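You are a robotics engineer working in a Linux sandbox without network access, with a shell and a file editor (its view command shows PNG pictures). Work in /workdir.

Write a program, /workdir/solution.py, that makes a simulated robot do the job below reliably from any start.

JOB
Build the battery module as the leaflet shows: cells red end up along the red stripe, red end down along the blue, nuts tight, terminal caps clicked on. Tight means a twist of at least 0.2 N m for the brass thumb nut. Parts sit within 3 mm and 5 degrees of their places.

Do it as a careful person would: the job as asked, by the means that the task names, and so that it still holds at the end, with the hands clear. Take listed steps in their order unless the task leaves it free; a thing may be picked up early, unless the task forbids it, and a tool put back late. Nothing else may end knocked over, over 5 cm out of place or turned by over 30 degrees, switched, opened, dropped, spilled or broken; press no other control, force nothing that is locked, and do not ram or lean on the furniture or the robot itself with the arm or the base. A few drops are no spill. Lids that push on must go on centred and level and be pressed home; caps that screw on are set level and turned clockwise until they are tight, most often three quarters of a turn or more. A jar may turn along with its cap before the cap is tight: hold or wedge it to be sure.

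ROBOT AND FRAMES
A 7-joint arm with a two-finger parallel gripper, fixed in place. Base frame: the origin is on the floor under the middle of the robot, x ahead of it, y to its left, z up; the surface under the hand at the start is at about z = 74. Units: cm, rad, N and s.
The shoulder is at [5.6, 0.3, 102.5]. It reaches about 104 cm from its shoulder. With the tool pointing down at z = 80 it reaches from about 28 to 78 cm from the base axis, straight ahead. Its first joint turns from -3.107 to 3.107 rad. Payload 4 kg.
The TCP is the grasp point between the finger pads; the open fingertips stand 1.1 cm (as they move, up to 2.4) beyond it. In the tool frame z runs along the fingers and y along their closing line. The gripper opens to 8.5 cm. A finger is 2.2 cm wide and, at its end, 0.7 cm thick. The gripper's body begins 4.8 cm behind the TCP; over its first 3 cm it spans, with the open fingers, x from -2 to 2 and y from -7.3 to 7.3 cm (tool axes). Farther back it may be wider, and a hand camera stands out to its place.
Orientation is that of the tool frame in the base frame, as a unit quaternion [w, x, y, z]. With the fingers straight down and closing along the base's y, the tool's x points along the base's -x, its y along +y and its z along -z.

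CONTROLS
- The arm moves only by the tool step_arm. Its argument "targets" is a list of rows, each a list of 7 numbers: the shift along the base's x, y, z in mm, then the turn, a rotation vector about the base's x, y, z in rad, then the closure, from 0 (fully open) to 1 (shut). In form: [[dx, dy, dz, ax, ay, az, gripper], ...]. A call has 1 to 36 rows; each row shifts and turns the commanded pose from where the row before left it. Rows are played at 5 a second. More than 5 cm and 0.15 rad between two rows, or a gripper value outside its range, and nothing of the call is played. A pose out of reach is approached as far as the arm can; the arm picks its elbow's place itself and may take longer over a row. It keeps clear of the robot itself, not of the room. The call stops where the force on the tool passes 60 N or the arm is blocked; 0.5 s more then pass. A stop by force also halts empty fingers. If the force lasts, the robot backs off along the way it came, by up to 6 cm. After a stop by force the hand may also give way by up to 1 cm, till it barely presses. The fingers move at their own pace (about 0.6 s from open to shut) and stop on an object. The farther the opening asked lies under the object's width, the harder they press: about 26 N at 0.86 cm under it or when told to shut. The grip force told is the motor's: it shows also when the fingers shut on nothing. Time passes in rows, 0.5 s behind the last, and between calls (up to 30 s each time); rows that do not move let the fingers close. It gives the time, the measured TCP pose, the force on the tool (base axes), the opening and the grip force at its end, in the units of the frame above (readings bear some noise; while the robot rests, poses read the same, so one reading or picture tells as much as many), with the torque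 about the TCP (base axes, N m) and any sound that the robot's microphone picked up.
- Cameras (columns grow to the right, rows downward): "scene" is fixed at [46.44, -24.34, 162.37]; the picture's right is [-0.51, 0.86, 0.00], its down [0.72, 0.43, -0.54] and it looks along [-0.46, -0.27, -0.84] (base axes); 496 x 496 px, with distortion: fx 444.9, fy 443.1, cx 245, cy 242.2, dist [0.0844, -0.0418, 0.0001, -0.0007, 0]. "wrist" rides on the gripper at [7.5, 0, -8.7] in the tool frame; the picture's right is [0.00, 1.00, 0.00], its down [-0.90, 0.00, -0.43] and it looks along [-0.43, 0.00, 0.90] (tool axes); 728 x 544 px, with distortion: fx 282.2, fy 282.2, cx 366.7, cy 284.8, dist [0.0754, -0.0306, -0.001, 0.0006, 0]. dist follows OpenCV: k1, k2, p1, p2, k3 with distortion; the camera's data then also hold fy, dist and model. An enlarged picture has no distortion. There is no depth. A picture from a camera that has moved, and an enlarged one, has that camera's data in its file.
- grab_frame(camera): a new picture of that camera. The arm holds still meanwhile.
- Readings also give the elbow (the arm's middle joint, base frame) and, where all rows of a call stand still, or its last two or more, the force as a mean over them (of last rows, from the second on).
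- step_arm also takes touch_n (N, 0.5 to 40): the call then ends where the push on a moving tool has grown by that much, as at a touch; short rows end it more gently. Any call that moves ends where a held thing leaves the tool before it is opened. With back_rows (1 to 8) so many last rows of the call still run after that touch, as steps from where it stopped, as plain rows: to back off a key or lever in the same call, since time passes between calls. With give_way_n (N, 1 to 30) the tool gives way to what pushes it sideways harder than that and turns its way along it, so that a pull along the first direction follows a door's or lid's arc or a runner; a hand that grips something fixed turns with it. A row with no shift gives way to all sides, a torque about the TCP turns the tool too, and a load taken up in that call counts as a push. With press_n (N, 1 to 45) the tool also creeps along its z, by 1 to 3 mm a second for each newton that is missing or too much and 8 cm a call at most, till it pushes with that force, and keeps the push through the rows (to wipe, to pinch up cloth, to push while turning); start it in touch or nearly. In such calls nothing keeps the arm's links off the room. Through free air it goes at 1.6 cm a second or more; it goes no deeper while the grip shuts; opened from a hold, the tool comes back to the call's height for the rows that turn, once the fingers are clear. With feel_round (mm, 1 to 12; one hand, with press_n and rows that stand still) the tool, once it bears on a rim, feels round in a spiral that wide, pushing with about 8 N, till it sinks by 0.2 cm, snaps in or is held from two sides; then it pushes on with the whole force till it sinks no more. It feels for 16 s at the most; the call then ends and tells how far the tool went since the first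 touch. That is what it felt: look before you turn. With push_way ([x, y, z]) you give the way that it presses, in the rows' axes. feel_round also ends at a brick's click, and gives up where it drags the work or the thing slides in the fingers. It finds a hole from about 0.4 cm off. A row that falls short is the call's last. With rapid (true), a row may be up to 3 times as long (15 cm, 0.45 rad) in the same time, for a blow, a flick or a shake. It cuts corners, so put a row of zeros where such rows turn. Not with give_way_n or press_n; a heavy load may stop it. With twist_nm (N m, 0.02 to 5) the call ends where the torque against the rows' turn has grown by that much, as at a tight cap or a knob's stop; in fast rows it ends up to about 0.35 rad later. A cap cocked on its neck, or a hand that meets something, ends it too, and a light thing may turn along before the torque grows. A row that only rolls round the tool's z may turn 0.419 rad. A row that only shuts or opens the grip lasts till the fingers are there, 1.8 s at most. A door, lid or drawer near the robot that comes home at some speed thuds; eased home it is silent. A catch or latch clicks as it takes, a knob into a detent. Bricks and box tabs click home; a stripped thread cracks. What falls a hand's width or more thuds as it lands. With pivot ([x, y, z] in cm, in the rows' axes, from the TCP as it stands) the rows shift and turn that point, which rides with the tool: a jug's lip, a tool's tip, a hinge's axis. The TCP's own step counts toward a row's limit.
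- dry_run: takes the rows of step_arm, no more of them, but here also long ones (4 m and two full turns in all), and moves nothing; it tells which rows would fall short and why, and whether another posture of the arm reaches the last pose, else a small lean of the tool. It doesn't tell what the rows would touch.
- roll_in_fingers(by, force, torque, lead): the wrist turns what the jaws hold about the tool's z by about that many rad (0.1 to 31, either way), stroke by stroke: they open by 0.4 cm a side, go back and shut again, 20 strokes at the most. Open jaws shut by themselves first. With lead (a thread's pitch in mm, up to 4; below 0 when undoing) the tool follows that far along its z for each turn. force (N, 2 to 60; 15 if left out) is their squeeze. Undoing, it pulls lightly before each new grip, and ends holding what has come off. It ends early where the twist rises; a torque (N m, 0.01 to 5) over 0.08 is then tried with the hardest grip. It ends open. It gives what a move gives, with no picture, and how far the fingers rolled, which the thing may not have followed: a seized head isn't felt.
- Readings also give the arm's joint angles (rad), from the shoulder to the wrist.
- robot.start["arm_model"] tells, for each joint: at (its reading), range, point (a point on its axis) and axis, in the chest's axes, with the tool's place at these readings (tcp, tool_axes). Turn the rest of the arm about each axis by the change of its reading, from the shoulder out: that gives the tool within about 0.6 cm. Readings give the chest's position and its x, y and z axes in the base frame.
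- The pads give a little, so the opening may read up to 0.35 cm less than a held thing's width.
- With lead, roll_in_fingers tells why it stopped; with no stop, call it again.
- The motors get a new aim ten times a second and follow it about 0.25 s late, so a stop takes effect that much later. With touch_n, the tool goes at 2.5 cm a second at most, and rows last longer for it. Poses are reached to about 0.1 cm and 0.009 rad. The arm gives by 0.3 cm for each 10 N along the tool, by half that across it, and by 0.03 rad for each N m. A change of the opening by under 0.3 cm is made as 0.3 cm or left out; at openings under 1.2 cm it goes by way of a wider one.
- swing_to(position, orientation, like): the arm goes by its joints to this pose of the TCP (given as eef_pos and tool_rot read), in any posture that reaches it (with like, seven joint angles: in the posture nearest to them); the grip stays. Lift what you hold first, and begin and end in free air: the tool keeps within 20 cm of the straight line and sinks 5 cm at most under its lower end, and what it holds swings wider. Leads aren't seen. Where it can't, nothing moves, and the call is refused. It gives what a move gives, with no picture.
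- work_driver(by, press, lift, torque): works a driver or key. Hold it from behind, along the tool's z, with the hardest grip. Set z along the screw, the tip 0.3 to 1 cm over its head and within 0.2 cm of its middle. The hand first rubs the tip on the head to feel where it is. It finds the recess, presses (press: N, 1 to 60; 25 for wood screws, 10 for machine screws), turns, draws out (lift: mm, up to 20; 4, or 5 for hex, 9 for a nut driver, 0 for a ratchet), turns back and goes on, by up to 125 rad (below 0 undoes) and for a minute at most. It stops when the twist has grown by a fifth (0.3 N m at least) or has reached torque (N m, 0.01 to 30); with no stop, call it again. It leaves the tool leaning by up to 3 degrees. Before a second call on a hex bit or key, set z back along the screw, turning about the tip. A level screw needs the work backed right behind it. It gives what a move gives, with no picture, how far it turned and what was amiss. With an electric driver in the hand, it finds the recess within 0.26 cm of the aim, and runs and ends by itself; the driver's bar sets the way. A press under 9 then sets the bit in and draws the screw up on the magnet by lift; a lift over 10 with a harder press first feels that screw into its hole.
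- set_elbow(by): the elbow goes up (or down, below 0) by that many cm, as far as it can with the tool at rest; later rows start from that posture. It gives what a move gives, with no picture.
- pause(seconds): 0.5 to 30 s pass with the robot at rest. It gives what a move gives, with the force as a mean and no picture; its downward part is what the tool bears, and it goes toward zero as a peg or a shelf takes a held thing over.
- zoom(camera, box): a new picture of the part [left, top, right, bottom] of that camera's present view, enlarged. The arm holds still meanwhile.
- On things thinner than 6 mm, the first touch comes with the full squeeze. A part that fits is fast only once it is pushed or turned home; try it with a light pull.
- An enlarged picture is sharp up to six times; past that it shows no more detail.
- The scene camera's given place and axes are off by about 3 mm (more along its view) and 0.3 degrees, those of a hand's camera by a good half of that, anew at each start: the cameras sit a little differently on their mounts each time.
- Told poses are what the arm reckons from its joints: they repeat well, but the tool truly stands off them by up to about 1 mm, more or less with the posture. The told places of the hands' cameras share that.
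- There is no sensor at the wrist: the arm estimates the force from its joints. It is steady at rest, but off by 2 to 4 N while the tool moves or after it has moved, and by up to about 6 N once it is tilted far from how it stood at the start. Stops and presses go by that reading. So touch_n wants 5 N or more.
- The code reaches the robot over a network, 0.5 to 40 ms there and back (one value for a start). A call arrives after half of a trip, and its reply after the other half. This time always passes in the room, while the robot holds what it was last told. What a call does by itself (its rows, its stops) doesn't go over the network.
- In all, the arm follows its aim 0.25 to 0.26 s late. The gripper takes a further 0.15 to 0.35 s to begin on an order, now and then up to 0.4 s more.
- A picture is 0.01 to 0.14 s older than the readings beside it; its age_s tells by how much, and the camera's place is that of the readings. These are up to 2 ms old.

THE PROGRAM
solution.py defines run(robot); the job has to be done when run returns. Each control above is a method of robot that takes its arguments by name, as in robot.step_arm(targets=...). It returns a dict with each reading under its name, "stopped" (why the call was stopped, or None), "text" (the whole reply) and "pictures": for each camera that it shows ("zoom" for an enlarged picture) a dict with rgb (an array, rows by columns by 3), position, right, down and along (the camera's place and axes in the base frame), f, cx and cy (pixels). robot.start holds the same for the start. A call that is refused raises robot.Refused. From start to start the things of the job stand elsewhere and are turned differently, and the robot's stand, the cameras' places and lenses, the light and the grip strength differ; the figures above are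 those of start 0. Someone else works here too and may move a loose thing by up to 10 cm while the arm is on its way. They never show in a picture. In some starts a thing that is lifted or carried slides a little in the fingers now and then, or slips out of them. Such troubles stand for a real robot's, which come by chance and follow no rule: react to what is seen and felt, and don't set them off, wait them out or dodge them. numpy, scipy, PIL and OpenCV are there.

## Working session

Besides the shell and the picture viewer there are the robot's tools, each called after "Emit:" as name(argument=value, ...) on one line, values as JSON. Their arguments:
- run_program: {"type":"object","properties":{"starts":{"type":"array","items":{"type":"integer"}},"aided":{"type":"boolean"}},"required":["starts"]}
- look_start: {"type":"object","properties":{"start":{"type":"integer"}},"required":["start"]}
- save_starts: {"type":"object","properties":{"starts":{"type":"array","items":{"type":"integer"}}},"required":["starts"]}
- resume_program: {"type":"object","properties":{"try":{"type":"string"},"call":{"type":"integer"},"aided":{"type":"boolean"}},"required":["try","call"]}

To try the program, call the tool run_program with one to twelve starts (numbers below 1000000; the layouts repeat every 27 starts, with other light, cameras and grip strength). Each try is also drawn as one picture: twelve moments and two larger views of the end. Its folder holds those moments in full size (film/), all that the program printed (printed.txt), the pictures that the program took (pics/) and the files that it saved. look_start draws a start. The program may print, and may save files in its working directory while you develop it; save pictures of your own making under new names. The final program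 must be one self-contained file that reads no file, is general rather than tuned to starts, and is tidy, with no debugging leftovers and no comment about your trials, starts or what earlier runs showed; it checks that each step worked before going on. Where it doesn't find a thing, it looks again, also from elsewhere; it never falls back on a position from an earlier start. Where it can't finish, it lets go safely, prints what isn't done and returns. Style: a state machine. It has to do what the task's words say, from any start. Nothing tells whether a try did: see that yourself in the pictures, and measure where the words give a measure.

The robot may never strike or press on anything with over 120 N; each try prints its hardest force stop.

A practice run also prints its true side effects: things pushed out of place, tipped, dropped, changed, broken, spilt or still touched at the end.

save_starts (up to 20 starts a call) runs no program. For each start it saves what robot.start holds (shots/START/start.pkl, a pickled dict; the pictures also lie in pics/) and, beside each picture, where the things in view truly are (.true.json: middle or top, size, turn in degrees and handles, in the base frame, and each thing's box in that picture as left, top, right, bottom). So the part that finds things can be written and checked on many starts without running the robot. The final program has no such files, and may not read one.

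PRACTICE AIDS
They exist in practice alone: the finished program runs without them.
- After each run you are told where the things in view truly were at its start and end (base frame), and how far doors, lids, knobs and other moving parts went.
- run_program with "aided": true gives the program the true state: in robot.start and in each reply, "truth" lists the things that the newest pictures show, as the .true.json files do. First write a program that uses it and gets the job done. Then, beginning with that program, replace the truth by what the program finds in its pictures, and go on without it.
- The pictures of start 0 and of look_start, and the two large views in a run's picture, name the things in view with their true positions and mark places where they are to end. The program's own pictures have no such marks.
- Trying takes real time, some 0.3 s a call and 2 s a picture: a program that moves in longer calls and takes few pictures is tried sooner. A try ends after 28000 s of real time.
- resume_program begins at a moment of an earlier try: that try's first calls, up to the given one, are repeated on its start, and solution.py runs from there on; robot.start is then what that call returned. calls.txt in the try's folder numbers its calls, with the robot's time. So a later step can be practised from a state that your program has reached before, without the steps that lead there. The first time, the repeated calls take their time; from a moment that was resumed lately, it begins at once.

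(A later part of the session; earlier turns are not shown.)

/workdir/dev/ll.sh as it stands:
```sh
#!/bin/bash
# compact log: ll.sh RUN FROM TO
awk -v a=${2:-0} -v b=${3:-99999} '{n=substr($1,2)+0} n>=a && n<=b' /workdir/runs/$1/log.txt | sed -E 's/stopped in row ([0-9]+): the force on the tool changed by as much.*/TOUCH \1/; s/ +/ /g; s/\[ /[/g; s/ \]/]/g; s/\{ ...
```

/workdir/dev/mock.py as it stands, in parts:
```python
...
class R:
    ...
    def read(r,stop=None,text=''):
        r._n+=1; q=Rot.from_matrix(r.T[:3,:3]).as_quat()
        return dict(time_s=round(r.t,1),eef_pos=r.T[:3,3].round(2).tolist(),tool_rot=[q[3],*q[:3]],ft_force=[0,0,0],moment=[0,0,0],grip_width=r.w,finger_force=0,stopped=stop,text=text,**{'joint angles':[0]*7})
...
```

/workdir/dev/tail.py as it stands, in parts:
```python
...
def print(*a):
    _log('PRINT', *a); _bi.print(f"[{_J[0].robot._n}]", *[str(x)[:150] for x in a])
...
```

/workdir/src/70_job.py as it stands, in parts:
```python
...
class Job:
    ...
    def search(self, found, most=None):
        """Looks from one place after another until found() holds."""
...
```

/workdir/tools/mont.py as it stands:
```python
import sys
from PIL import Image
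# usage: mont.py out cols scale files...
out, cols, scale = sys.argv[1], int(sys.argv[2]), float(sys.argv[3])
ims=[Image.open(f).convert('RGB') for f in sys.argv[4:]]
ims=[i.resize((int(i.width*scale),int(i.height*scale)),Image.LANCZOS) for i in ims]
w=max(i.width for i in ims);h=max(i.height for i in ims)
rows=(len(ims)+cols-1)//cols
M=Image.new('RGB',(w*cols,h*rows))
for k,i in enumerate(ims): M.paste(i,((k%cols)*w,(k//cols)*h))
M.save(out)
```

Emit:
run_program(starts=[1,4,5,6,8,11,12,13,29,30,34,27])

```text
start 1: the program ran to its end; ended at 1093 s after 451 calls; force stops 0; side effects: none; picture: runs/013_start1/film.png
truly, at the start (base frame, cm): module base middle [63.0, -4.3, 79.0], turned -86.0 degrees; cooling plate middle [49.1, 7.6, 75.3], turned 74.0 degrees; upper cell frame middle [44.0, -29.5, 75.6], turned -96.0 degrees; clamp plate middle [75.1, -30.7, 75.6], turned -102.0 degrees; round battery cell middle [60.9, 21.4, 77.6], turned -98.0 degrees; round battery cell middle [60.4, 17.8, 77.6], turned -98.0 degrees; round battery cell middle [59.9, 14.3, 77.6], turned -98.0 degrees; round battery cell middle [46.8, -6.3, 77.2], turned -51.0 degrees; round battery cell middle [65.6, 20.7, 77.6], turned -98.0 degrees; round battery cell middle [65.1, 17.2, 77.6], turned -98.0 degrees; round battery cell middle [64.6, 13.6, 77.6], turned -98.0 degrees; round battery cell middle [64.1, 10.0, 77.6], turned -98.0 degrees; nickel bus bar middle [56.9, -30.5, 75.3], turned -100.0 degrees; copper bus bar middle [74.1, -9.7, 75.3], turned 74.0 degrees; red terminal cap middle [57.7, -20.9, 74.8], turned 175.0 degrees; black terminal cap middle [49.5, -16.0, 74.8], turned -107.0 degrees
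truly, at the end (base frame, cm): module base middle [63.0, -4.3, 79.0], turned -86.0 degrees; upper cell frame middle [63.0, -4.3, 82.6], turned -86.0 degrees; clamp plate middle [63.0, -4.3, 82.7], turned -86.0 degrees; round battery cell middle [61.5, -8.3, 78.7], turned -140.0 degrees; round battery cell middle [61.3, -5.7, 78.7], turned -102.0 degrees; round battery cell middle [64.9, -5.5, 78.7], turned -117.0 degrees; round battery cell middle [65.0, -8.0, 78.7], turned -91.0 degrees; round battery cell middle [64.8, -2.9, 78.7], turned -116.0 degrees; round battery cell middle [61.2, -3.1, 78.7], turned -145.0 degrees; round battery cell middle [61.0, -0.5, 78.7], turned -101.0 degrees; round battery cell middle [64.5, -0.3, 78.7], turned -101.0 degrees; nickel bus bar middle [61.2, -4.4, 83.3], turned -86.0 degrees; copper bus bar middle [64.8, -4.1, 83.3], turned -86.0 degrees; red terminal cap middle [61.4, -6.9, 84.4], turned 178.0 degrees; black terminal cap middle [64.6, -1.5, 84.3], turned -88.0 degrees; brass thumb nut middle [63.5, -11.9, 83.8], turned 134.0 degrees
[396] Setback in tighten: the nut did not come tight
[452] The module is built.

start 4: the program ran to its end; ended at 1024 s after 439 calls; force stops 0; side effects: none; picture: runs/013_start4/film.png
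truly, at the start (base frame, cm): module base middle [41.5, -53.8, 79.0], turned 48.0 degrees; cooling plate middle [15.5, -50.4, 75.3], turned 36.0 degrees; upper cell frame middle [24.4, -70.3, 76.8], turned 43.0 degrees; clamp plate middle [31.0, -76.0, 75.6], turned -130.0 degrees; round battery cell middle [67.8, -31.2, 77.6], turned -158.0 degrees; round battery cell middle [64.4, -32.6, 77.6], turned -158.0 degrees; round battery cell middle [61.1, -33.9, 77.6], turned -158.0 degrees; round battery cell middle [41.1, -27.1, 77.2], turned -16.0 degrees; round battery cell middle [69.6, -35.7, 77.6], turned -158.0 degrees; round battery cell middle [66.2, -37.0, 77.6], turned -158.0 degrees; round battery cell middle [62.9, -38.4, 77.6], turned -158.0 degrees; round battery cell middle [59.5, -39.7, 77.6], turned -158.0 degrees; nickel bus bar middle [25.7, -41.3, 75.3], turned 24.0 degrees; copper bus bar middle [13.1, -60.4, 75.3], turned 141.0 degrees; red terminal cap middle [23.0, -58.6, 74.8], turned -127.0 degrees; black terminal cap middle [28.0, -52.0, 74.8], turned -5.0 degrees
truly, at the end (base frame, cm): module base middle [41.5, -53.8, 79.0], turned 48.0 degrees; upper cell frame middle [41.5, -53.8, 82.6], turned 48.0 degrees; clamp plate middle [41.5, -53.8, 82.7], turned -132.0 degrees; round battery cell middle [41.0, -51.6, 78.7], turned -162.0 degrees; round battery cell middle [37.6, -55.5, 78.7], turned 169.0 degrees; round battery cell middle [39.3, -53.6, 78.7], turned 78.0 degrees; round battery cell middle [40.3, -57.9, 78.7], turned 138.0 degrees; round battery cell middle [42.8, -49.7, 78.7], turned -147.0 degrees; copper bus bar middle [40.2, -52.7, 83.3], turned 48.0 degrees; red terminal cap middle [44.6, -53.1, 84.4], turned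 -94.0 degrees; black terminal cap middle [38.4, -54.6, 84.3], turned 43.0 degrees; brass thumb nut middle [36.4, -59.5, 83.8], turned 31.0 degrees; brass thumb nut middle [46.5, -48.2, 83.8], turned 86.0 degrees; battery module leaflet middle [57.7, -74.3, 87.3], turned -141.0 degrees; plate rest middle [27.1, -72.7, 74.6], turned -130.0 degrees; graded cell holder middle [63.6, -35.5, 75.2], turned -158.0 degrees
[264] Setback in bring: stopped in row 4: the held thing left the tool; the commanded pose is now the measured one
[440] The module is built.

start 5: the program ran to its end; ended at 1010 s after 418 calls; force stops 0; side effects: none; picture: runs/013_start5/film.png
truly, at the start (base frame, cm): module base middle [66.7, -9.9, 79.0], turned -171.0 degrees; cooling plate middle [70.8, 22.3, 75.3], turned -63.0 degrees; upper cell frame middle [64.3, -36.2, 76.8], turned -82.0 degrees; clamp plate middle [74.2, -35.0, 75.6], turned -99.0 degrees; round battery cell middle [63.4, 12.6, 77.6], turned -106.0 degrees; round battery cell middle [62.4, 9.2, 77.6], turned -106.0 degrees; round battery cell middle [61.5, 5.7, 77.6], turned -106.0 degrees; round battery cell middle [42.0, 12.4, 77.2], turned -74.0 degrees; round battery cell middle [68.1, 11.3, 77.6], turned -106.0 degrees; round battery cell middle [67.1, 7.8, 77.6], turned -106.0 degrees; round battery cell middle [66.1, 4.4, 77.6], turned -106.0 degrees; round battery cell middle [65.1, 0.9, 77.6], turned -106.0 degrees; nickel bus bar middle [45.5, -17.8, 75.3], turned 9.0 degrees; copper bus bar middle [53.8, -29.1, 75.3], turned -96.0 degrees; red terminal cap middle [43.2, -26.0, 74.8], turned -162.0 degrees; black terminal cap middle [49.8, -4.8, 74.8], turned -86.0 degrees
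truly, at the end (base frame, cm): module base middle [66.7, -9.9, 79.0], turned -170.0 degrees; upper cell frame middle [66.7, -9.9, 82.6], turned -170.0 degrees; clamp plate middle [66.7, -9.8, 82.7], turned 10.0 degrees; round battery cell middle [67.7, -7.9, 78.7], turned -170.0 degrees; round battery cell middle [70.2, -7.4, 78.7], turned -110.0 degrees; round battery cell middle [68.2, -11.5, 78.7], turned -140.0 degrees; round battery cell middle [70.8, -11.0, 78.7], turned 92.0 degrees; round battery cell middle [65.1, -8.4, 78.7], turned -110.0 degrees; round battery cell middle [62.5, -8.8, 78.7], turned -171.0 degrees; nickel bus bar middle [66.4, -8.1, 83.3], turned -170.0 degrees; copper bus bar middle [67.0, -11.6, 83.3], turned -170.0 degrees; red terminal cap middle [63.8, -8.5, 84.4], turned -122.0 degrees; black terminal cap middle [69.5, -11.2, 84.3], turned -107.0 degrees; brass thumb nut middle [59.2, -11.2, 83.8], turned -6.0 degrees; brass thumb nut middle [74.2, -8.6, 83.8], turned 114.0 degrees; graded cell holder middle [64.3, 6.8, 75.2], turned -106.0 degrees
[327] Setback in take: the part is not between the fingers
[419] The module is built.

start 6: the program ran to its end; ended at 1037 s after 438 calls; force stops 0; side effects: none; picture: runs/013_start6/film.png
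truly, at the start (base frame, cm): module base middle [53.2, -47.5, 79.0], turned 55.0 degrees; cooling plate middle [42.9, -22.8, 75.3], turned -144.0 degrees; upper cell frame middle [34.3, -63.3, 76.8], turned -139.0 degrees; clamp plate middle [40.5, -70.5, 75.6], turned -139.0 degrees; round battery cell middle [63.0, -21.5, 77.6], turned -132.0 degrees; round battery cell middle [60.6, -24.2, 77.6], turned -132.0 degrees; round battery cell middle [58.2, -26.9, 77.6], turned -132.0 degrees; round battery cell middle [49.5, -27.9, 77.2], turned 4.0 degrees; round battery cell middle [66.6, -24.7, 77.6], turned -132.0 degrees; round battery cell middle [64.2, -27.4, 77.6], turned -132.0 degrees; round battery cell middle [61.8, -30.1, 77.6], turned -132.0 degrees; round battery cell middle [59.4, -32.8, 77.6], turned -132.0 degrees; nickel bus bar middle [29.4, -37.2, 75.3], turned 69.0 degrees; copper bus bar middle [25.2, -55.7, 75.3], turned 165.0 degrees; red terminal cap middle [37.0, -44.9, 74.8], turned -152.0 degrees; black terminal cap middle [38.1, -38.0, 74.8], turned -32.0 degrees
truly, at the end (base frame, cm): module base middle [51.4, -45.8, 79.0], turned 55.0 degrees; upper cell frame middle [51.5, -45.8, 82.6], turned -125.0 degrees; clamp plate middle [51.5, -45.8, 82.7], turned -125.0 degrees; round battery cell middle [50.7, -50.0, 78.7], turned 175.0 degrees; round battery cell middle [50.7, -43.7, 78.7], turned -155.0 degrees; round battery cell middle [47.8, -48.0, 78.7], turned 127.0 degrees; round battery cell middle [49.2, -45.8, 78.7], turned -155.0 degrees; round battery cell middle [52.2, -41.6, 78.7], turned -124.0 degrees; copper bus bar middle [50.0, -44.8, 83.3], turned 55.0 degrees; red terminal cap middle [54.4, -44.7, 84.4],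 turned -82.0 degrees; black terminal cap middle [48.5, -46.9, 84.3], turned -21.0 degrees; brass thumb nut middle [55.8, -39.5, 83.8], turned -87.0 degrees; brass thumb nut middle [47.1, -52.0, 83.8], turned -109.0 degrees; plate rest middle [37.2, -66.6, 74.6], turned -139.0 degrees; graded cell holder middle [61.2, -27.2, 75.2], turned -132.0 degrees; battery module leaflet middle [76.3, -57.9, 87.3], turned -142.0 degrees
[439] The module is built.

start 8: the program ran to its end; ended at 985 s after 408 calls; force stops 0; side effects: none; picture: runs/013_start8/film.png
truly, at the start (base frame, cm): module base middle [53.2, -12.1, 79.0], turned 74.0 degrees; cooling plate middle [78.1, -36.9, 75.3], turned 42.0 degrees; upper cell frame middle [47.4, -49.9, 75.6], turned 109.0 degrees; clamp plate middle [37.6, -65.4, 75.6], turned -138.0 degrees; round battery cell middle [62.6, -24.7, 77.6], turned -131.0 degrees; round battery cell middle [60.3, -27.4, 77.6], turned -131.0 degrees; round battery cell middle [57.9, -30.1, 77.6], turned -131.0 degrees; round battery cell middle [60.5, -42.8, 77.2], turned 77.0 degrees; round battery cell middle [66.2, -27.8, 77.6], turned -131.0 degrees; round battery cell middle [63.9, -30.5, 77.6], turned -131.0 degrees; round battery cell middle [61.5, -33.2, 77.6], turned -131.0 degrees; round battery cell middle [59.1, -35.9, 77.6], turned -131.0 degrees; nickel bus bar middle [34.0, -36.9, 75.3], turned 134.0 degrees; copper bus bar middle [46.4, -33.8, 75.3], turned 47.0 degrees; red terminal cap middle [22.5, -50.2, 74.8], turned 148.0 degrees; black terminal cap middle [41.4, -48.1, 74.8], turned -116.0 degrees
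truly, at the end (base frame, cm): module base middle [53.2, -12.1, 79.0], turned 74.0 degrees; upper cell frame middle [53.2, -12.2, 82.6], turned 75.0 degrees; clamp plate middle [53.2, -12.2, 82.7], turned 75.0 degrees; round battery cell middle [53.9, -16.4, 78.7], turned -106.0 degrees; copper bus bar middle [51.5, -11.7, 83.3], turned 75.0 degrees; red terminal cap middle [55.7, -10.2, 84.4], turned -137.0 degrees; black terminal cap middle [50.8, -14.2, 84.3], turned -101.0 degrees; brass thumb nut middle [55.2, -4.8, 83.8], turned -133.0 degrees; brass thumb nut middle [51.2, -19.5, 83.8], turned -82.0 degrees; graded cell holder middle [60.8, -30.3, 75.2], turned -131.0 degrees
[409] The module is built.

start 11: the program ran to its end; ended at 1136 s after 422 calls; force stops 0; side effects: none; picture: runs/013_start11/film.png
truly, at the start (base frame, cm): module base middle [44.2, -53.0, 79.0], turned -141.0 degrees; cooling plate middle [39.4, -25.1, 75.3], turned 118.0 degrees; upper cell frame middle [27.5, -72.6, 76.8], turned -132.0 degrees; clamp plate middle [34.6, -78.9, 75.6], turned -132.0 degrees; round battery cell middle [68.2, -29.8, 77.6], turned -168.0 degrees; round battery cell middle [64.7, -30.6, 77.6], turned -168.0 degrees; round battery cell middle [61.2, -31.3, 77.6], turned -168.0 degrees; round battery cell middle [26.8, -49.4, 77.2], turned -124.0 degrees; round battery cell middle [69.2, -34.5, 77.6], turned -168.0 degrees; round battery cell middle [65.7, -35.3, 77.6], turned -168.0 degrees; round battery cell middle [62.2, -36.0, 77.6], turned -168.0 degrees; round battery cell middle [58.7, -36.8, 77.6], turned -168.0 degrees; nickel bus bar middle [9.4, -65.9, 75.3], turned 58.0 degrees; copper bus bar middle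 [53.8, -59.7, 75.3], turned 69.0 degrees; red terminal cap middle [16.9, -58.0, 74.8], turned 106.0 degrees; black terminal cap middle [16.0, -53.6, 74.8], turned 22.0 degrees
truly, at the end (base frame, cm): module base middle [44.2, -53.0, 79.0], turned -141.0 degrees; upper cell frame middle [44.2, -53.0, 82.6], turned -141.0 degrees; clamp plate middle [44.2, -52.9, 82.7], turned -141.0 degrees; round battery cell middle [42.1, -52.4, 78.7], turned 129.0 degrees; round battery cell middle [44.1, -50.8, 78.7], turned -171.0 degrees; round battery cell middle [48.3, -51.9, 78.7], turned -171.0 degrees; round battery cell middle [42.3, -56.8, 78.7], turned -102.0 degrees; round battery cell middle [44.3, -55.2, 78.7], turned 69.0 degrees; round battery cell middle [40.0, -54.0, 78.7], turned 144.0 degrees; round battery cell middle [46.1, -49.1, 78.7], turned 39.0 degrees; round battery cell middle [46.3, -53.5, 78.7], turned -156.0 degrees; nickel bus bar middle [43.1, -51.5, 83.3], turned -141.0 degrees; copper bus bar middle [45.3, -54.4, 83.3], turned -141.0 degrees; red terminal cap middle [41.0, -53.2, 84.3], turned 127.0 degrees; black terminal cap middle [47.3, -52.7, 84.3], turned 30.0 degrees; brass thumb nut middle [38.2, -57.7, 83.8], turned 33.0 degrees
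[423] The module is built.

start 12: the program ran to its end; ended at 757 s after 378 calls; force stops 1, the hardest at 64 N; side effects: none; picture: runs/013_start12/film.png
truly, at the start (base frame, cm): module base middle [68.4, 1.9, 79.0], turned 109.0 degrees; cooling plate middle [37.7, 16.6, 75.3], turned -90.0 degrees; upper cell frame middle [44.2, -7.1, 75.6], turned 104.0 degrees; clamp plate middle [71.7, -21.1, 75.6], turned -91.0 degrees; round battery cell middle [63.5, 34.4, 77.6], turned -116.0 degrees; round battery cell middle [61.9, 31.2, 77.6], turned -116.0 degrees; round battery cell middle [60.3, 27.9, 77.6], turned -116.0 degrees; round battery cell middle [46.4, 18.4, 77.2], turned -169.0 degrees; round battery cell middle [67.8, 32.3, 77.6], turned -116.0 degrees; round battery cell middle [66.2, 29.1, 77.6], turned -116.0 degrees; round battery cell middle [64.6, 25.8, 77.6], turned -116.0 degrees; round battery cell middle [63.0, 22.6, 77.6], turned -116.0 degrees; nickel bus bar middle [44.8, -20.9, 75.3], turned 9.0 degrees; copper bus bar middle [57.2, -31.0, 75.3], turned 176.0 degrees; red terminal cap middle [55.6, -11.5, 74.8], turned -112.0 degrees; black terminal cap middle [56.2, -2.1, 74.8], turned 132.0 degrees
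truly, at the end (base frame, cm): module base middle [68.4, 1.9, 79.0], turned 109.0 degrees; cooling plate middle [68.4, 1.9, 78.9], turned 109.0 degrees; upper cell frame middle [68.5, 1.9, 82.6], turned 109.0 degrees; clamp plate middle [68.5, 1.9, 82.7], turned 109.0 degrees; round battery cell middle [66.3, 2.5, 78.7], turned 139.0 degrees; round battery cell middle [68.0, -2.4, 78.7], turned 15.0 degrees; round battery cell middle [67.1, 0.1, 78.7], turned 139.0 degrees; round battery cell middle [65.5, 5.0, 78.7], turned 109.0 degrees; nickel bus bar middle [70.2, 2.5, 83.3], turned 109.0 degrees; copper bus bar middle [66.7, 1.3, 83.3], turned 109.0 degrees; red terminal cap middle [55.6, -11.5, 74.8], turned -112.0 degrees; black terminal cap middle [56.2, -2.1, 74.8], turned 132.0 degrees; brass thumb nut middle [62.5, 6.3, 76.1], turned 115.0 degrees; brass thumb nut middle [66.0, 9.1, 83.9], turned -85.0 degrees; battery module leaflet middle [90.5, 0.9, 87.3], turned -85.0 degrees; plate rest middle [66.7, -21.0, 74.6], turned -91.0 degrees
[100] Setback in set_down: stopped in row 1: the force on the tool passed its limit at 64 N (the readings are from after the stop); the commanded pose is no
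[101] Setback in recover: stopped in row 4: the held thing left the tool; the commanded pose is now the measured one
[341] Setback in bring: stopped in row 11: the held thing left the tool; the commanded pose is now the measured one
[355] Setback in choose: no grip was found for the second nut
[357] Setback in choose: no grip was found for the second nut
[359] Setback in choose: no grip was found for the second nut
[361] Setback in choose: no grip was found for the second nut
[363] Setback in choose: no grip was found for the second nut
[365] Setback in choose: no grip was found for the second nut
[367] Setback in choose: no grip was found for the second nut
[369] Setback in choose: no grip was found for the second nut
[371] Setback in choose: no grip was found for the second nut
[373] Setback in choose: no grip was found for the second nut
[375] Setback in choose: no grip was found for the second nut
[377] Setback in choose: no grip was found for the second nut
[379] Not done: second nut, tightening of the second nut, tightening of the first nut, red cap, black cap

start 13: the program ran to its end; ended at 55 s after 34 calls; force stops 0; side effects: none; picture: runs/013_start13/film.png
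truly, at the start (base frame, cm): module base middle [56.2, -52.7, 79.0], turned -111.0 degrees; cooling plate middle [77.6, -39.9, 75.3], turned 11.0 degrees; upper cell frame middle [37.8, -65.6, 76.8], turned -170.0 degrees; clamp plate middle [39.5, -75.0, 75.6], turned -170.0 degrees; round battery cell middle [58.4, -26.3, 77.6], turned -140.0 degrees; round battery cell middle [55.7, -28.7, 77.6], turned -140.0 degrees; round battery cell middle [52.9, -31.0, 77.6], turned -140.0 degrees; round battery cell middle [42.5, -38.1, 77.2], turned -123.0 degrees; round battery cell middle [61.5, -30.0, 77.6], turned -140.0 degrees; round battery cell middle [58.8, -32.3, 77.6], turned -140.0 degrees; round battery cell middle [56.0, -34.6, 77.6], turned -140.0 degrees; round battery cell middle [53.3, -37.0, 77.6], turned -140.0 degrees; nickel bus bar middle [22.9, -48.8, 75.3], turned 102.0 degrees; copper bus bar middle [27.1, -61.1, 75.3], turned -127.0 degrees; red terminal cap middle [41.7, -47.3, 74.8], turned 75.0 degrees; black terminal cap middle [37.8, -50.3, 74.8], turned -137.0 degrees
truly, at the end (base frame, cm): module base middle [56.2, -52.7, 79.0], turned -111.0 degrees; cooling plate middle [77.6, -39.9, 75.3], turned 11.0 degrees; upper cell frame middle [37.8, -65.6, 76.8], turned -170.0 degrees; clamp plate middle [39.5, -75.0, 75.6], turned -170.0 degrees; round battery cell middle [58.4, -26.3, 77.6], turned -140.0 degrees; round battery cell middle [55.7, -28.7, 77.6], turned -140.0 degrees; round battery cell middle [52.9, -31.0, 77.6], turned -140.0 degrees; round battery cell middle [42.5, -38.1, 77.2], turned -123.0 degrees; round battery cell middle [61.5, -30.0, 77.6], turned -140.0 degrees; round battery cell middle [58.8, -32.3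, 77.6], turned -140.0 degrees; round battery cell middle [56.0, -34.6, 77.6], turned -140.0 degrees; round battery cell middle [53.3, -37.0, 77.6], turned -140.0 degrees; nickel bus bar middle [22.9, -48.8, 75.3], turned 102.0 degrees; copper bus bar middle [27.1, -61.1, 75.3], turned -127.0 degrees; red terminal cap middle [41.7, -47.3, 74.8], turned 75.0 degrees; black terminal cap middle [37.8, -50.3, 74.8], turned -137.0 degrees
[11] Setback in move_base: there is no free place for the base
[13] Setback in move_base: there is no free place for the base
[15] Setback in move_base: there is no free place for the base
[17] Setback in move_base: there is no free place for the base
[19] Setback in move_base: there is no free place for the base
[21] Setback in move_base: there is no free place for the base
[23] Setback in move_base: there is no free place for the base
[25] Setback in move_base: there is no free place for the base
[27] Setback in move_base: there is no free place for the base
[29] Setback in move_base: there is no free place for the base
[31] Setback in move_base: there is no free place for the base
[33] Setback in move_base: there is no free place for the base
[35] Setback in move_base: there is no free place for the base
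[35] Not done: the whole module

start 29: the program ran to its end; ended at 1096 s after 492 calls; force stops 0; side effects: none; picture: runs/013_start29/film.png
truly, at the start (base frame, cm): module base middle [45.2, -59.0, 79.0], turned 153.0 degrees; cooling plate middle [62.1, -39.8, 75.3], turned -14.0 degrees; upper cell frame middle [30.0, -70.1, 76.8], turned -143.0 degrees; clamp plate middle [35.7, -77.7, 75.6], turned -143.0 degrees; round battery cell middle [55.5, -21.6, 77.6], turned -116.0 degrees; round battery cell middle [53.9, -24.9, 77.6], turned -116.0 degrees; round battery cell middle [52.4, -28.1, 77.6], turned -116.0 degrees; round battery cell middle [28.2, -39.8, 77.2], turned 66.0 degrees; round battery cell middle [59.8, -23.7, 77.6], turned -116.0 degrees; round battery cell middle [58.3, -27.0, 77.6], turned -116.0 degrees; round battery cell middle [56.7, -30.2, 77.6], turned -116.0 degrees; round battery cell middle [55.2, -33.5, 77.6], turned -116.0 degrees; nickel bus bar middle [21.9, -33.9, 75.3], turned 173.0 degrees; copper bus bar middle [24.5, -58.3, 75.3], turned -152.0 degrees; red terminal cap middle [11.3, -73.7, 74.8], turned -152.0 degrees; black terminal cap middle [33.1, -45.9, 74.8], turned -116.0 degrees
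truly, at the end (base frame, cm): module base middle [45.0, -50.8, 79.0], turned 175.0 degrees; upper cell frame middle [45.0, -50.8, 82.6], turned 175.0 degrees; clamp plate middle [45.0, -50.8, 82.7], turned -5.0 degrees; round battery cell middle [41.2, -48.7, 78.7], turned 180.0 degrees; round battery cell middle [43.8, -49.0, 78.7], turned -109.0 degrees; round battery cell middle [40.9, -52.3, 78.7], turned -155.0 degrees; round battery cell middle [48.7, -52.9, 78.7], turned -38.0 degrees; round battery cell middle [46.1, -52.7, 78.7], turned -155.0 degrees; round battery cell middle [49.0, -49.4, 78.7], turned -110.0 degrees; round battery cell middle [46.4, -49.2, 78.7], turned -180.0 degrees; round battery cell middle [43.5, -52.5, 78.7], turned 175.0 degrees; nickel bus bar middle [45.1, -49.0, 83.3], turned 175.0 degrees; copper bus bar middle [44.8, -52.6, 83.3], turned 175.0 degrees; red terminal cap middle [42.6, -48.8, 84.4], turned -111.0 degrees; black terminal cap middle [47.4, -52.8, 84.3], turned -150.0 degrees; brass thumb nut middle [52.5, -51.4, 83.8], turned -137.0 degrees
[31] Setback in take: the part is not between the fingers
[183] Setback in align: the part has shifted in the fingers
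[241] Setback in align: the part has shifted in the fingers
[493] The module is built.

start 30: the program ran to its end; ended at 988 s after 433 calls; force stops 0; side effects: none; picture: runs/013_start30/film.png
truly, at the start (base frame, cm): module base middle [48.4, -46.5, 79.0], turned 42.0 degrees; cooling plate middle [58.0, -50.6, 75.3], turned 35.0 degrees; upper cell frame middle [11.0, -51.8, 75.6], turned -46.0 degrees; clamp plate middle [32.8, -73.7, 75.6], turned -143.0 degrees; round battery cell middle [69.3, -27.3, 77.6], turned -121.0 degrees; round battery cell middle [67.5, -30.4, 77.6], turned -121.0 degrees; round battery cell middle [65.6, -33.5, 77.6], turned -121.0 degrees; round battery cell middle [46.8, -26.3, 77.2], turned -150.0 degrees; round battery cell middle [73.4, -29.7, 77.6], turned -121.0 degrees; round battery cell middle [71.6, -32.8, 77.6], turned -121.0 degrees; round battery cell middle [69.8, -35.9, 77.6], turned -121.0 degrees; round battery cell middle [68.0, -39.0, 77.6], turned -121.0 degrees; nickel bus bar middle [25.2, -36.8, 75.3], turned 49.0 degrees; copper bus bar middle [28.0, -44.5, 75.3], turned 35.0 degrees; red terminal cap middle [34.8, -46.4, 74.8], turned 60.0 degrees; black terminal cap middle [40.4, -42.5, 74.8], turned -79.0 degrees
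truly, at the end (base frame, cm): module base middle [48.4, -46.4, 79.0], turned 42.0 degrees; upper cell frame middle [48.4, -46.5, 82.6], turned -138.0 degrees; clamp plate middle [48.4, -46.5, 82.7], turned 42.0 degrees; round battery cell middle [46.7, -50.4, 78.7], turned -138.0 degrees; round battery cell middle [48.7, -48.7, 78.7], turned -78.0 degrees; round battery cell middle [44.3, -47.7, 78.7], turned -108.0 degrees; round battery cell middle [50.2, -42.5, 78.7], turned -138.0 degrees; round battery cell middle [46.3, -46.0, 78.7], turned -94.0 degrees; round battery cell middle [48.2, -44.2, 78.7], turned -94.0 degrees; copper bus bar middle [47.2, -45.1, 83.3], turned 42.0 degrees; red terminal cap middle [51.6, -46.1, 84.4], turned -153.0 degrees; black terminal cap middle [45.3, -46.9, 84.3], turned -37.0 degrees; brass thumb nut middle [54.1, -41.4, 83.8], turned 138.0 degrees; brass thumb nut middle [42.7, -51.5, 83.8], turned 13.0 degrees; battery module leaflet middle [71.3, -62.7, 87.3], turned -130.0 degrees; graded cell holder middle [68.6, -33.2, 75.2], turned -120.0 degrees
[434] The module is built.

start 34: the program ran to its end; ended at 505 s after 304 calls; force stops 0; side effects: none; picture: runs/013_start34/film.png
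truly, at the start (base frame, cm): module base middle [65.3, -14.7, 79.0], turned -161.0 degrees; cooling plate middle [54.9, 7.7, 75.3], turned 89.0 degrees; upper cell frame middle [59.8, -40.8, 76.6], turned 55.0 degrees; clamp plate middle [72.1, -36.3, 75.6], turned -86.0 degrees; round battery cell middle [64.5, 22.2, 77.6], turned -114.0 degrees; round battery cell middle [63.0, 18.9, 77.6], turned -114.0 degrees; round battery cell middle [61.5, 15.6, 77.6], turned -114.0 degrees; round battery cell middle [50.2, 10.7, 77.2], turned 38.0 degrees; round battery cell middle [68.8, 20.2, 77.6], turned -114.0 degrees; round battery cell middle [67.4, 16.9, 77.6], turned -114.0 degrees; round battery cell middle [65.9, 13.6, 77.6], turned -114.0 degrees; round battery cell middle [64.4, 10.3, 77.6], turned -114.0 degrees; nickel bus bar middle [43.0, -44.1, 75.3], turned 47.0 degrees; copper bus bar middle [44.2, -5.1, 75.3], turned -67.0 degrees; red terminal cap middle [60.8, -26.7, 74.8], turned -97.0 degrees; black terminal cap middle [41.2, -13.5, 74.8], turned 153.0 degrees
truly, at the end (base frame, cm): module base middle [65.3, -14.7, 79.0], turned -161.0 degrees; cooling plate middle [65.3, -14.7, 78.9], turned 19.0 degrees; upper cell frame middle [59.8, -40.8, 76.6], turned 55.0 degrees; clamp plate middle [72.1, -36.3, 75.6], turned -86.0 degrees; round battery cell middle [63.5, -13.4, 78.7], turned -161.0 degrees; round battery cell middle [65.9, -12.5, 78.7], turned -116.0 degrees; round battery cell middle [67.1, -16.0, 78.7], turned -161.0 degrees; round battery cell middle [49.7, -0.3, 74.9], turned -10.0 degrees; round battery cell middle [64.7, -16.8, 78.7], turned -131.0 degrees; round battery cell middle [61.0, -14.2, 78.7], turned -101.0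 degrees; round battery cell middle [69.6, -15.1, 78.7], turned -82.0 degrees; round battery cell middle [62.2, -17.6, 78.7], turned -161.0 degrees; nickel bus bar middle [43.0, -44.1, 75.3], turned 47.0 degrees; copper bus bar middle [44.1, -5.2, 75.3], turned -66.0 degrees; red terminal cap middle [60.8, -26.7, 74.8], turned -97.0 degrees; black terminal cap middle [41.2, -13.5, 74.8], turned 153.0 degrees
[82] Setback in set_down: stopped in row 29: the held thing left the tool; the commanded pose is now the measured one
[143] Setback in set_down: stopped in row 30: the arm was blocked; the commanded pose is now the measured one
[159] Setback in take: stopped in row 5: the held thing left the tool; the commanded pose is now the measured one
[171] Setback in set_down: stopped in row 2: the arm was blocked (hand on something outside); the commanded pose is now the measured one
[205] Setback in take: stopped in row 5: the held thing left the tool; the commanded pose is now the measured one
[274] Setback in set_down: stopped in row 14: the held thing left the tool; the commanded pose is now the measured one
[281] Setback in choose: no grip was found for the cell 4 on the red side
[283] Setback in choose: no grip was found for the cell 4 on the red side
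[285] Setback in choose: no grip was found for the cell 4 on the red side
[287] Setback in choose: no grip was found for the cell 4 on the red side
[289] Setback in choose: no grip was found for the cell 4 on the red side
[291] Setback in choose: no grip was found for the cell 4 on the red side
[293] Setback in choose: no grip was found for the cell 4 on the red side
[295] Setback in choose: no grip was found for the cell 4 on the red side
[297] Setback in choose: no grip was found for the cell 4 on the red side
[299] Setback in choose: no grip was found for the cell 4 on the red side
[301] Setback in choose: no grip was found for the cell 4 on the red side
[303] Setback in choose: no grip was found for the cell 4 on the red side
[305] Not done: cell 4 on the red side, upper frame, copper bus bar, nickel bus bar, clamp plate, first nut, second nut, tightening of the second nut, tight

start 27: the program ran to its end; ended at 1022 s after 431 calls; force stops 0; side effects: none; picture: runs/013_start27/film.png
truly, at the start (base frame, cm): module base middle [4.5, -67.5, 79.0], turned 171.0 degrees; cooling plate middle [6.6, -32.9, 75.3], turned 136.0 degrees; upper cell frame middle [-28.4, -57.6, 76.6], turned 14.0 degrees; clamp plate middle [-22.8, -67.8, 75.6], turned -170.0 degrees; round battery cell middle [32.5, -59.8, 77.6], turned -163.0 degrees; round battery cell middle [29.1, -60.8, 77.6], turned -163.0 degrees; round battery cell middle [25.7, -61.9, 77.6], turned -163.0 degrees; round battery cell middle [20.0, -48.4, 77.2], turned -67.0 degrees; round battery cell middle [33.9, -64.4, 77.6], turned -163.0 degrees; round battery cell middle [30.5, -65.4, 77.6], turned -163.0 degrees; round battery cell middle [27.0, -66.5, 77.6], turned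 -163.0 degrees; round battery cell middle [23.6, -67.5, 77.6], turned -163.0 degrees; nickel bus bar middle [-1.5, -41.9, 75.3], turned 6.0 degrees; copper bus bar middle [-12.9, -54.7, 75.3], turned -89.0 degrees; red terminal cap middle [-15.7, -29.3, 74.8], turned 151.0 degrees; black terminal cap middle [7.9, -51.7, 74.8], turned 145.0 degrees
truly, at the end (base frame, cm): module base middle [6.7, -64.7, 79.0], turned 170.0 degrees; upper cell frame middle [6.7, -64.7, 82.6], turned -10.0 degrees; clamp plate middle [6.7, -64.6, 82.7], turned -9.0 degrees; round battery cell middle [3.1, -62.2, 78.7], turned 170.0 degrees; round battery cell middle [5.7, -62.7, 78.7], turned -130.0 degrees; round battery cell middle [2.5, -65.8, 78.7], turned -160.0 degrees; round battery cell middle [10.2, -67.1, 78.7], turned 46.0 degrees; round battery cell middle [7.7, -66.7, 78.7], turned -160.0 degrees; round battery cell middle [10.8, -63.5, 78.7], turned -145.0 degrees; round battery cell middle [8.3, -63.1, 78.7], turned -175.0 degrees; round battery cell middle [5.1, -66.2, 78.7], turned -160.0 degrees; nickel bus bar middle [7.0, -62.9, 83.3], turned 170.0 degrees; copper bus bar middle [6.4, -66.4, 83.3], turned 170.0 degrees; red terminal cap middle [4.5, -62.5, 84.4], turned -99.0 degrees; black terminal cap middle [9.0, -66.9, 84.3], turned 119.0 degrees; brass thumb nut middle [-0.8, -63.4, 83.8], turned 153.0 degrees
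[432] The module is built.
```

```bash
cd /workdir; cp -r src /workdir/out/src_013
W=200 dev/ll.sh 013_start12 93 102; echo; W=170 dev/ll.sh 013_start34 141 143; W=170 dev/ll.sh 013_start34 166 172
```

```text
[93 167s] 9r [0.04 -0.006 -4.448] T9 p [47.72, 17.71, 79.55] F [0.5, -0.9, 0.1] w 3.23 j37 -0.1 -0.6 
[94 169s] fit 94 cell sup 0.81 sh 1.00 d [-0.058 0.025 0.] r [0. -0. -0.] at [46.304 18.462 74.]
[95 169s] 2r [0. 0. 0.] p [47.72, 17.7, 79.54] F [0.5, -0.9, 0.3] w 1.85 j37 -0.1 -0.6 
[96 170s] 5r [0. 0. 7.2] p [47.71, 17.65, 86.79] F [0.0, -0.7, -2.1] w 1.8 j37 -0.1 -0.6 
[96 172s] STATE set_down cell 4 on the blue side
[97 172s] 23r [-4.368 24.923 -7.252] p [43.4, 42.63, 79.55] F [2.8, -0.8, 1.7] w 1.8 j37 0.5 -2.2 
[98 177s] fit 98 cell sup 0.35 sh 0.89 d [0.003 0.054 -0.317] r [-0. 0.02 -0.001] at [47.379 38.772 78.35]
[98 177s] fit 98 cell sup 0.39 sh 0.90 d [0.01 0.039 -0.088] r [0.015 0.137 0.003] at [47.351 38.792 78.628]
[98 177s] fit 98 cell sup 0.40 sh 0.91 d [-0. 0.036 -0.141] r [0.025 -0.14 0.001] at [47.33 38.805 78.78]
[98 177s] fit 98 cell sup 0.44 sh 0.99 d [0.199 0.023 -1.597] r [-0.032 -0.11 0.001] at [47.242 38.864 77.81]
[98 177s] fit 98 cell sup 0.41 sh 0.91 d [0.484 0.041 -0.245] r [0.016 -0.547 0.] at [47.715 38.435 78.423]
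[98 177s] fit 98 cell sup 0.44 sh 0.99 d [-0.041 0.015 -1.554] r [-0.018 0.081 0.] at [46.925 39.185 77.344]
[98 177s] fit 98 cell sup 0.42 sh 0.95 d [-0.396 0.027 0.085] r [0.014 -0.728 0.] at [47.04 39.087 78.606]
[98 177s] fit 98 cell sup 0.36 sh 0.82 d [0.968 -0.154 0.352] r [0.05 -0.066 -0.] at [46.962 39.651 74.017]
[98 177s] update 98 1.1s
[99 177s] 4r [-0.077 0.053 -4.481] p [43.36, 42.95, 76.82] F [0.4, -9.3, 35.6] w 1.8 j37 0.6 -2.3 
[100 180s] 1r [-0.066 -0.293 -1.781] p [42.92, 44.46, 77.09] F [-1.1, 0.3, 7.3] w 1.8 j37 0.6 -2.3 stopped in row 1: the force on the tool passed its limit at 64 N (the readings are from after the sto
[100 181s] PRINT Setback in set_down: stopped in row 1: the force on the tool passed its limit at 64 N (the readings are from after the stop); the commanded pose is now the measured one
[100 181s] STATE recover cell 4 on the blue side
[101 181s] 4r [0. 0. 10.187] p [42.94, 44.46, 87.36] F [3.3, -1.6, 1.1] w 0.73 j37 0.6 -2.2 stopped in row 4: the held thing left the tool; the commanded pose is now the measured one 
[101 182s] PRINT Setback in recover: stopped in row 4: the held thing left the tool; the commanded pose is now the measured one
[101 182s] STATE recover cell 4 on the blue side
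[102 182s] 2r [0. 0. 0.] p [42.94, 44.46, 87.36] F [3.4, -1.5, 1.0] w 8.51 j37 0.6 -2.2 

[141 232s] 2r [0. 0. 0.] p [33.31, 42.95, 76.44] F [0.4, -0.3, 1.8] w 1.84 j37 -1.1 2.1 
[142 233s] 5r [0. 0. 7.2] p [33.35, 42.9, 83.71] F [0.4, 0.1, 0.2] w 1.84 j37 -1.2 2.0 
[142 234s] STATE set_down cell 4 on the blue side
[143 234s] 30r [-2.315 0.687 -1.185] p [31.26, 43.69, 85.72] F [-0.7, 0.4, -0.6] w 1.84 j37 -0.5 0.2 stopped in row 30: the arm was blocked; the commanded pose is now the
[143 241s] PRINT Setback in set_down: stopped in row 30: the arm was blocked; the commanded pose is now the measured one
[143 241s] STATE recover cell 4 on the blue side
[166 278s] fit 166 cell sup 0.82 sh 1.00 d [0.013 0.1 0.] r [-0. -0. 0.012] at [39.525 39.947 74.9]
[167 278s] 2r [0. 0. 0.] p [38.56, 40.08, 76.52] F [0.5, 0.3, 2.0] w 1.84 j37 -1.1 2.0 
[168 279s] 5r [0. 0. 7.2] p [38.59, 40.07, 83.77] F [0.9, 1.2, 1.7] w 1.84 j37 -1.2 1.9 
[168 281s] STATE set_down cell 4 on the blue side
[169 281s] 28r [-2.813 2.52 -1.185] p [35.79, 42.6, 82.55] F [-0.2, 0.0, -1.3] w 1.84 j37 -0.5 0.3 
[170 287s] fit 170 cell sup 0.78 sh 1.00 d [-0.013 -0.039 -0.011] r [-0.001 -0.017 0.] at [36. 41.016 83.536]
[170 287s] fit 170 cell sup 0.98 sh 1.00 d [-0.809 -0.05 0.231] r [-0.001 0.134 -0.] at [36.159 39.909 83.276]
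[170 287s] update 170 0.8s
[171 287s] 2r [-0.118 0.973 -2.414] p [36.04, 41.35, 82.36] F [-1.3, 1.2, -0.2] w 1.84 j37 -0.5 0.3 stopped in row 2: the arm was blocked (hand on something outside); the
[171 290s] PRINT Setback in set_down: stopped in row 2: the arm was blocked (hand on something outside); the commanded pose is now the measured one
[171 290s] STATE recover cell 4 on the blue side
[172 290s] 3r [0. 0. 8.837] p [35.98, 41.31, 91.19] F [-0.9, 0.0, -1.0] w 1.84 j37 -0.5 0.4 
[172 291s] STATE set_down cell 4 on the blue side
```

```bash
cd /workdir && python tools/mont.py out/m.png 2 0.9 runs/013_start12/v0098.jpg runs/013_start34/v0170.jpg runs/013_start12/v0356.jpg runs/013_start34/v0282.jpg 2>&1 || ls runs/013_start12/v03[45]* runs/013_start34/v02[78]*
```

```text
Traceback (most recent call last):
  File "/workdir/tools/mont.py", line 5, in <module>
    ims=[Image.open(f).convert('RGB') for f in sys.argv[4:]]
         ~~~~~~~~~~^^^
FileNotFoundError: [Errno 2] No such file or directory: 'runs/013_start12/v0356.jpg'
runs/013_start12/v0343.jpg
runs/013_start12/v0345.jpg
runs/013_start12/v0347.jpg
runs/013_start12/v0349.jpg
runs/013_start12/v0351.jpg
runs/013_start12/v0353.jpg
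runs/013_start12/v0355.jpg
runs/013_start12/v0357.jpg
runs/013_start12/v0359.jpg
runs/013_start34/v0271.jpg
runs/013_start34/v0277.jpg
runs/013_start34/v0279.jpg
runs/013_start34/v0281.jpg
runs/013_start34/v0283.jpg
runs/013_start34/v0285.jpg
runs/013_start34/v0287.jpg
runs/013_start34/v0289.jpg
```

View /workdir/out/m.png

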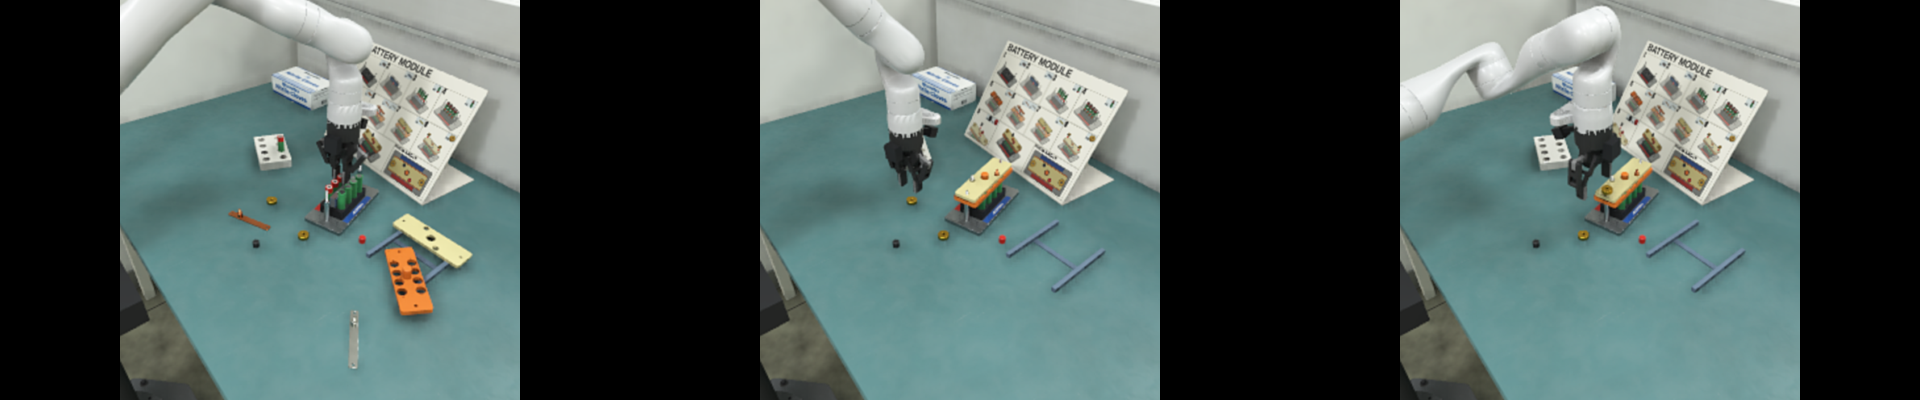

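```bash
cd /workdir && python tools/mont.py out/m.png 2 0.9 runs/013_start12/v0098.jpg runs/013_start34/v0170.jpg runs/013_start12/v0355.jpg runs/013_start34/v0281.jpg
```

```text
(no output)
```

View /workdir/out/m.png

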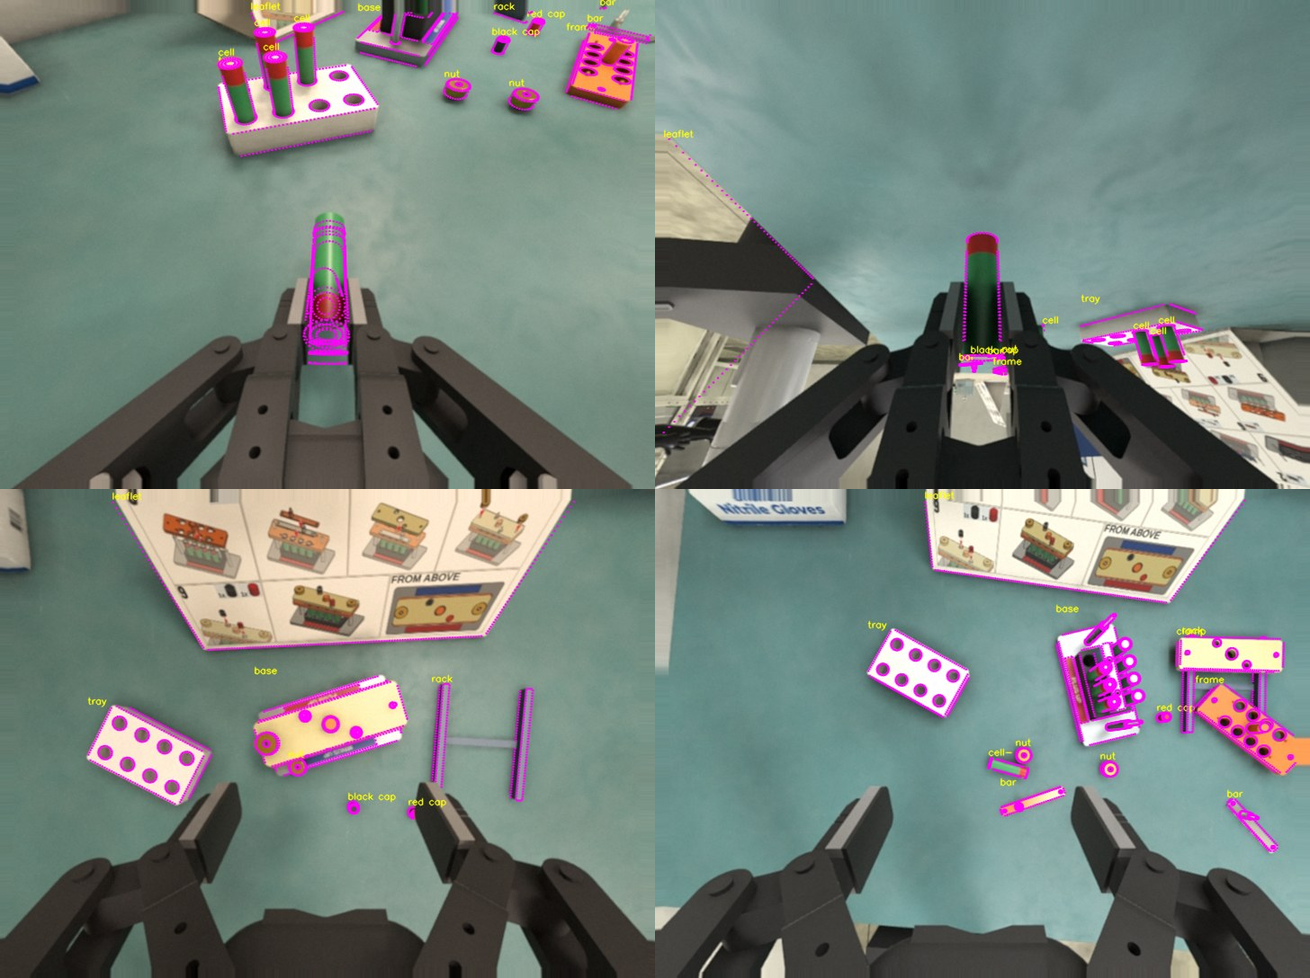

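```bash
cd /workdir && ls runs/013_start34/film | tr '\n' ' '; python tools/mont.py out/m.png 3 0.9 $(ls runs/013_start34/film/*.png | sed -n '7,9p'); python - <<'E'
import re,glob
for f in sorted(glob.glob('runs/01[23]*/log.txt')):
    L=open(f).read().split('\n'); out=[]
    for i,l in enumerate(L):
        if 'STATE bring' in l or 'STATE set_down' in l:
            for k in L[i+1:i+6]:
                m=re.search(r'fit \d+ (.*?) sup (\S+) sh \S+ d \[(.*?)\] r \[(.*?)\]',k)
                if m:
                    d=list(map(float,m.group(3).split())); r=list(map(float,m.group(4).split()))
                    if abs(d[2])>.2 or float(m.group(2))<.55: out.append(f"{l.split()[3][:3]}:{m.group(1)} {d[2]:.2f} s{m.group(2)}")
                    break
        if 'left the tool' in l and 'PRINT' not in l:
            st=[k for k in L[:i] if 'STATE' in k][-1]; out.append('OUT '+' '.join(st.split()[3:6])+' '+re.search(r'(\d+)r',l).group(0)+re.search(r'row \d+',l).group(0))
    if out: print(f.split('/')[1],out)
E
```

```text
00_0s.png 01_28s.png 02_52s.png 03_72s.png 04_97s.png 05_130s.png 06_165s.png 07_210s.png 08_273s.png 09_327s.png 10_409s.png 11_505s.png 012_start0 ['set:cell -0.25 s0.75', 'OUT take cell 4 5rrow 4', 'bri:frame 0.36 s0.89']
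012_start10 ['set:cell -0.27 s0.85']
012_start3 ['set:cell -0.27 s0.77']
012_start7 ['OUT take cell 4 5rrow 5']
012_start9 ['bri:cell -0.38 s0.54', 'bri:cell 0.83 s0.89', 'bri:clamp 0.23 s0.94']
013_start1 ['bri:cell 0.20 s0.93']
013_start11 ['set:cell -0.26 s0.79']
013_start12 ['set:cell -0.32 s0.35', 'OUT recover cell 4 4rrow 4', 'OUT bring second nut 18rrow 11']
013_start27 ['bri:bar -0.22 s0.82']
013_start29 ['set:cell -0.27 s0.81']
013_start30 ['set:cell -0.35 s0.85']
013_start34 ['OUT set_down cell 3 36rrow 29', 'OUT take cell 4 5rrow 5', 'OUT take cell 1 5rrow 5', 'OUT set_down cell 4 30rrow 14']
013_start4 ['set:cell -0.30 s0.80', 'OUT bring copper bus 20rrow 4', 'bri:clamp 0.44 s0.92']
```

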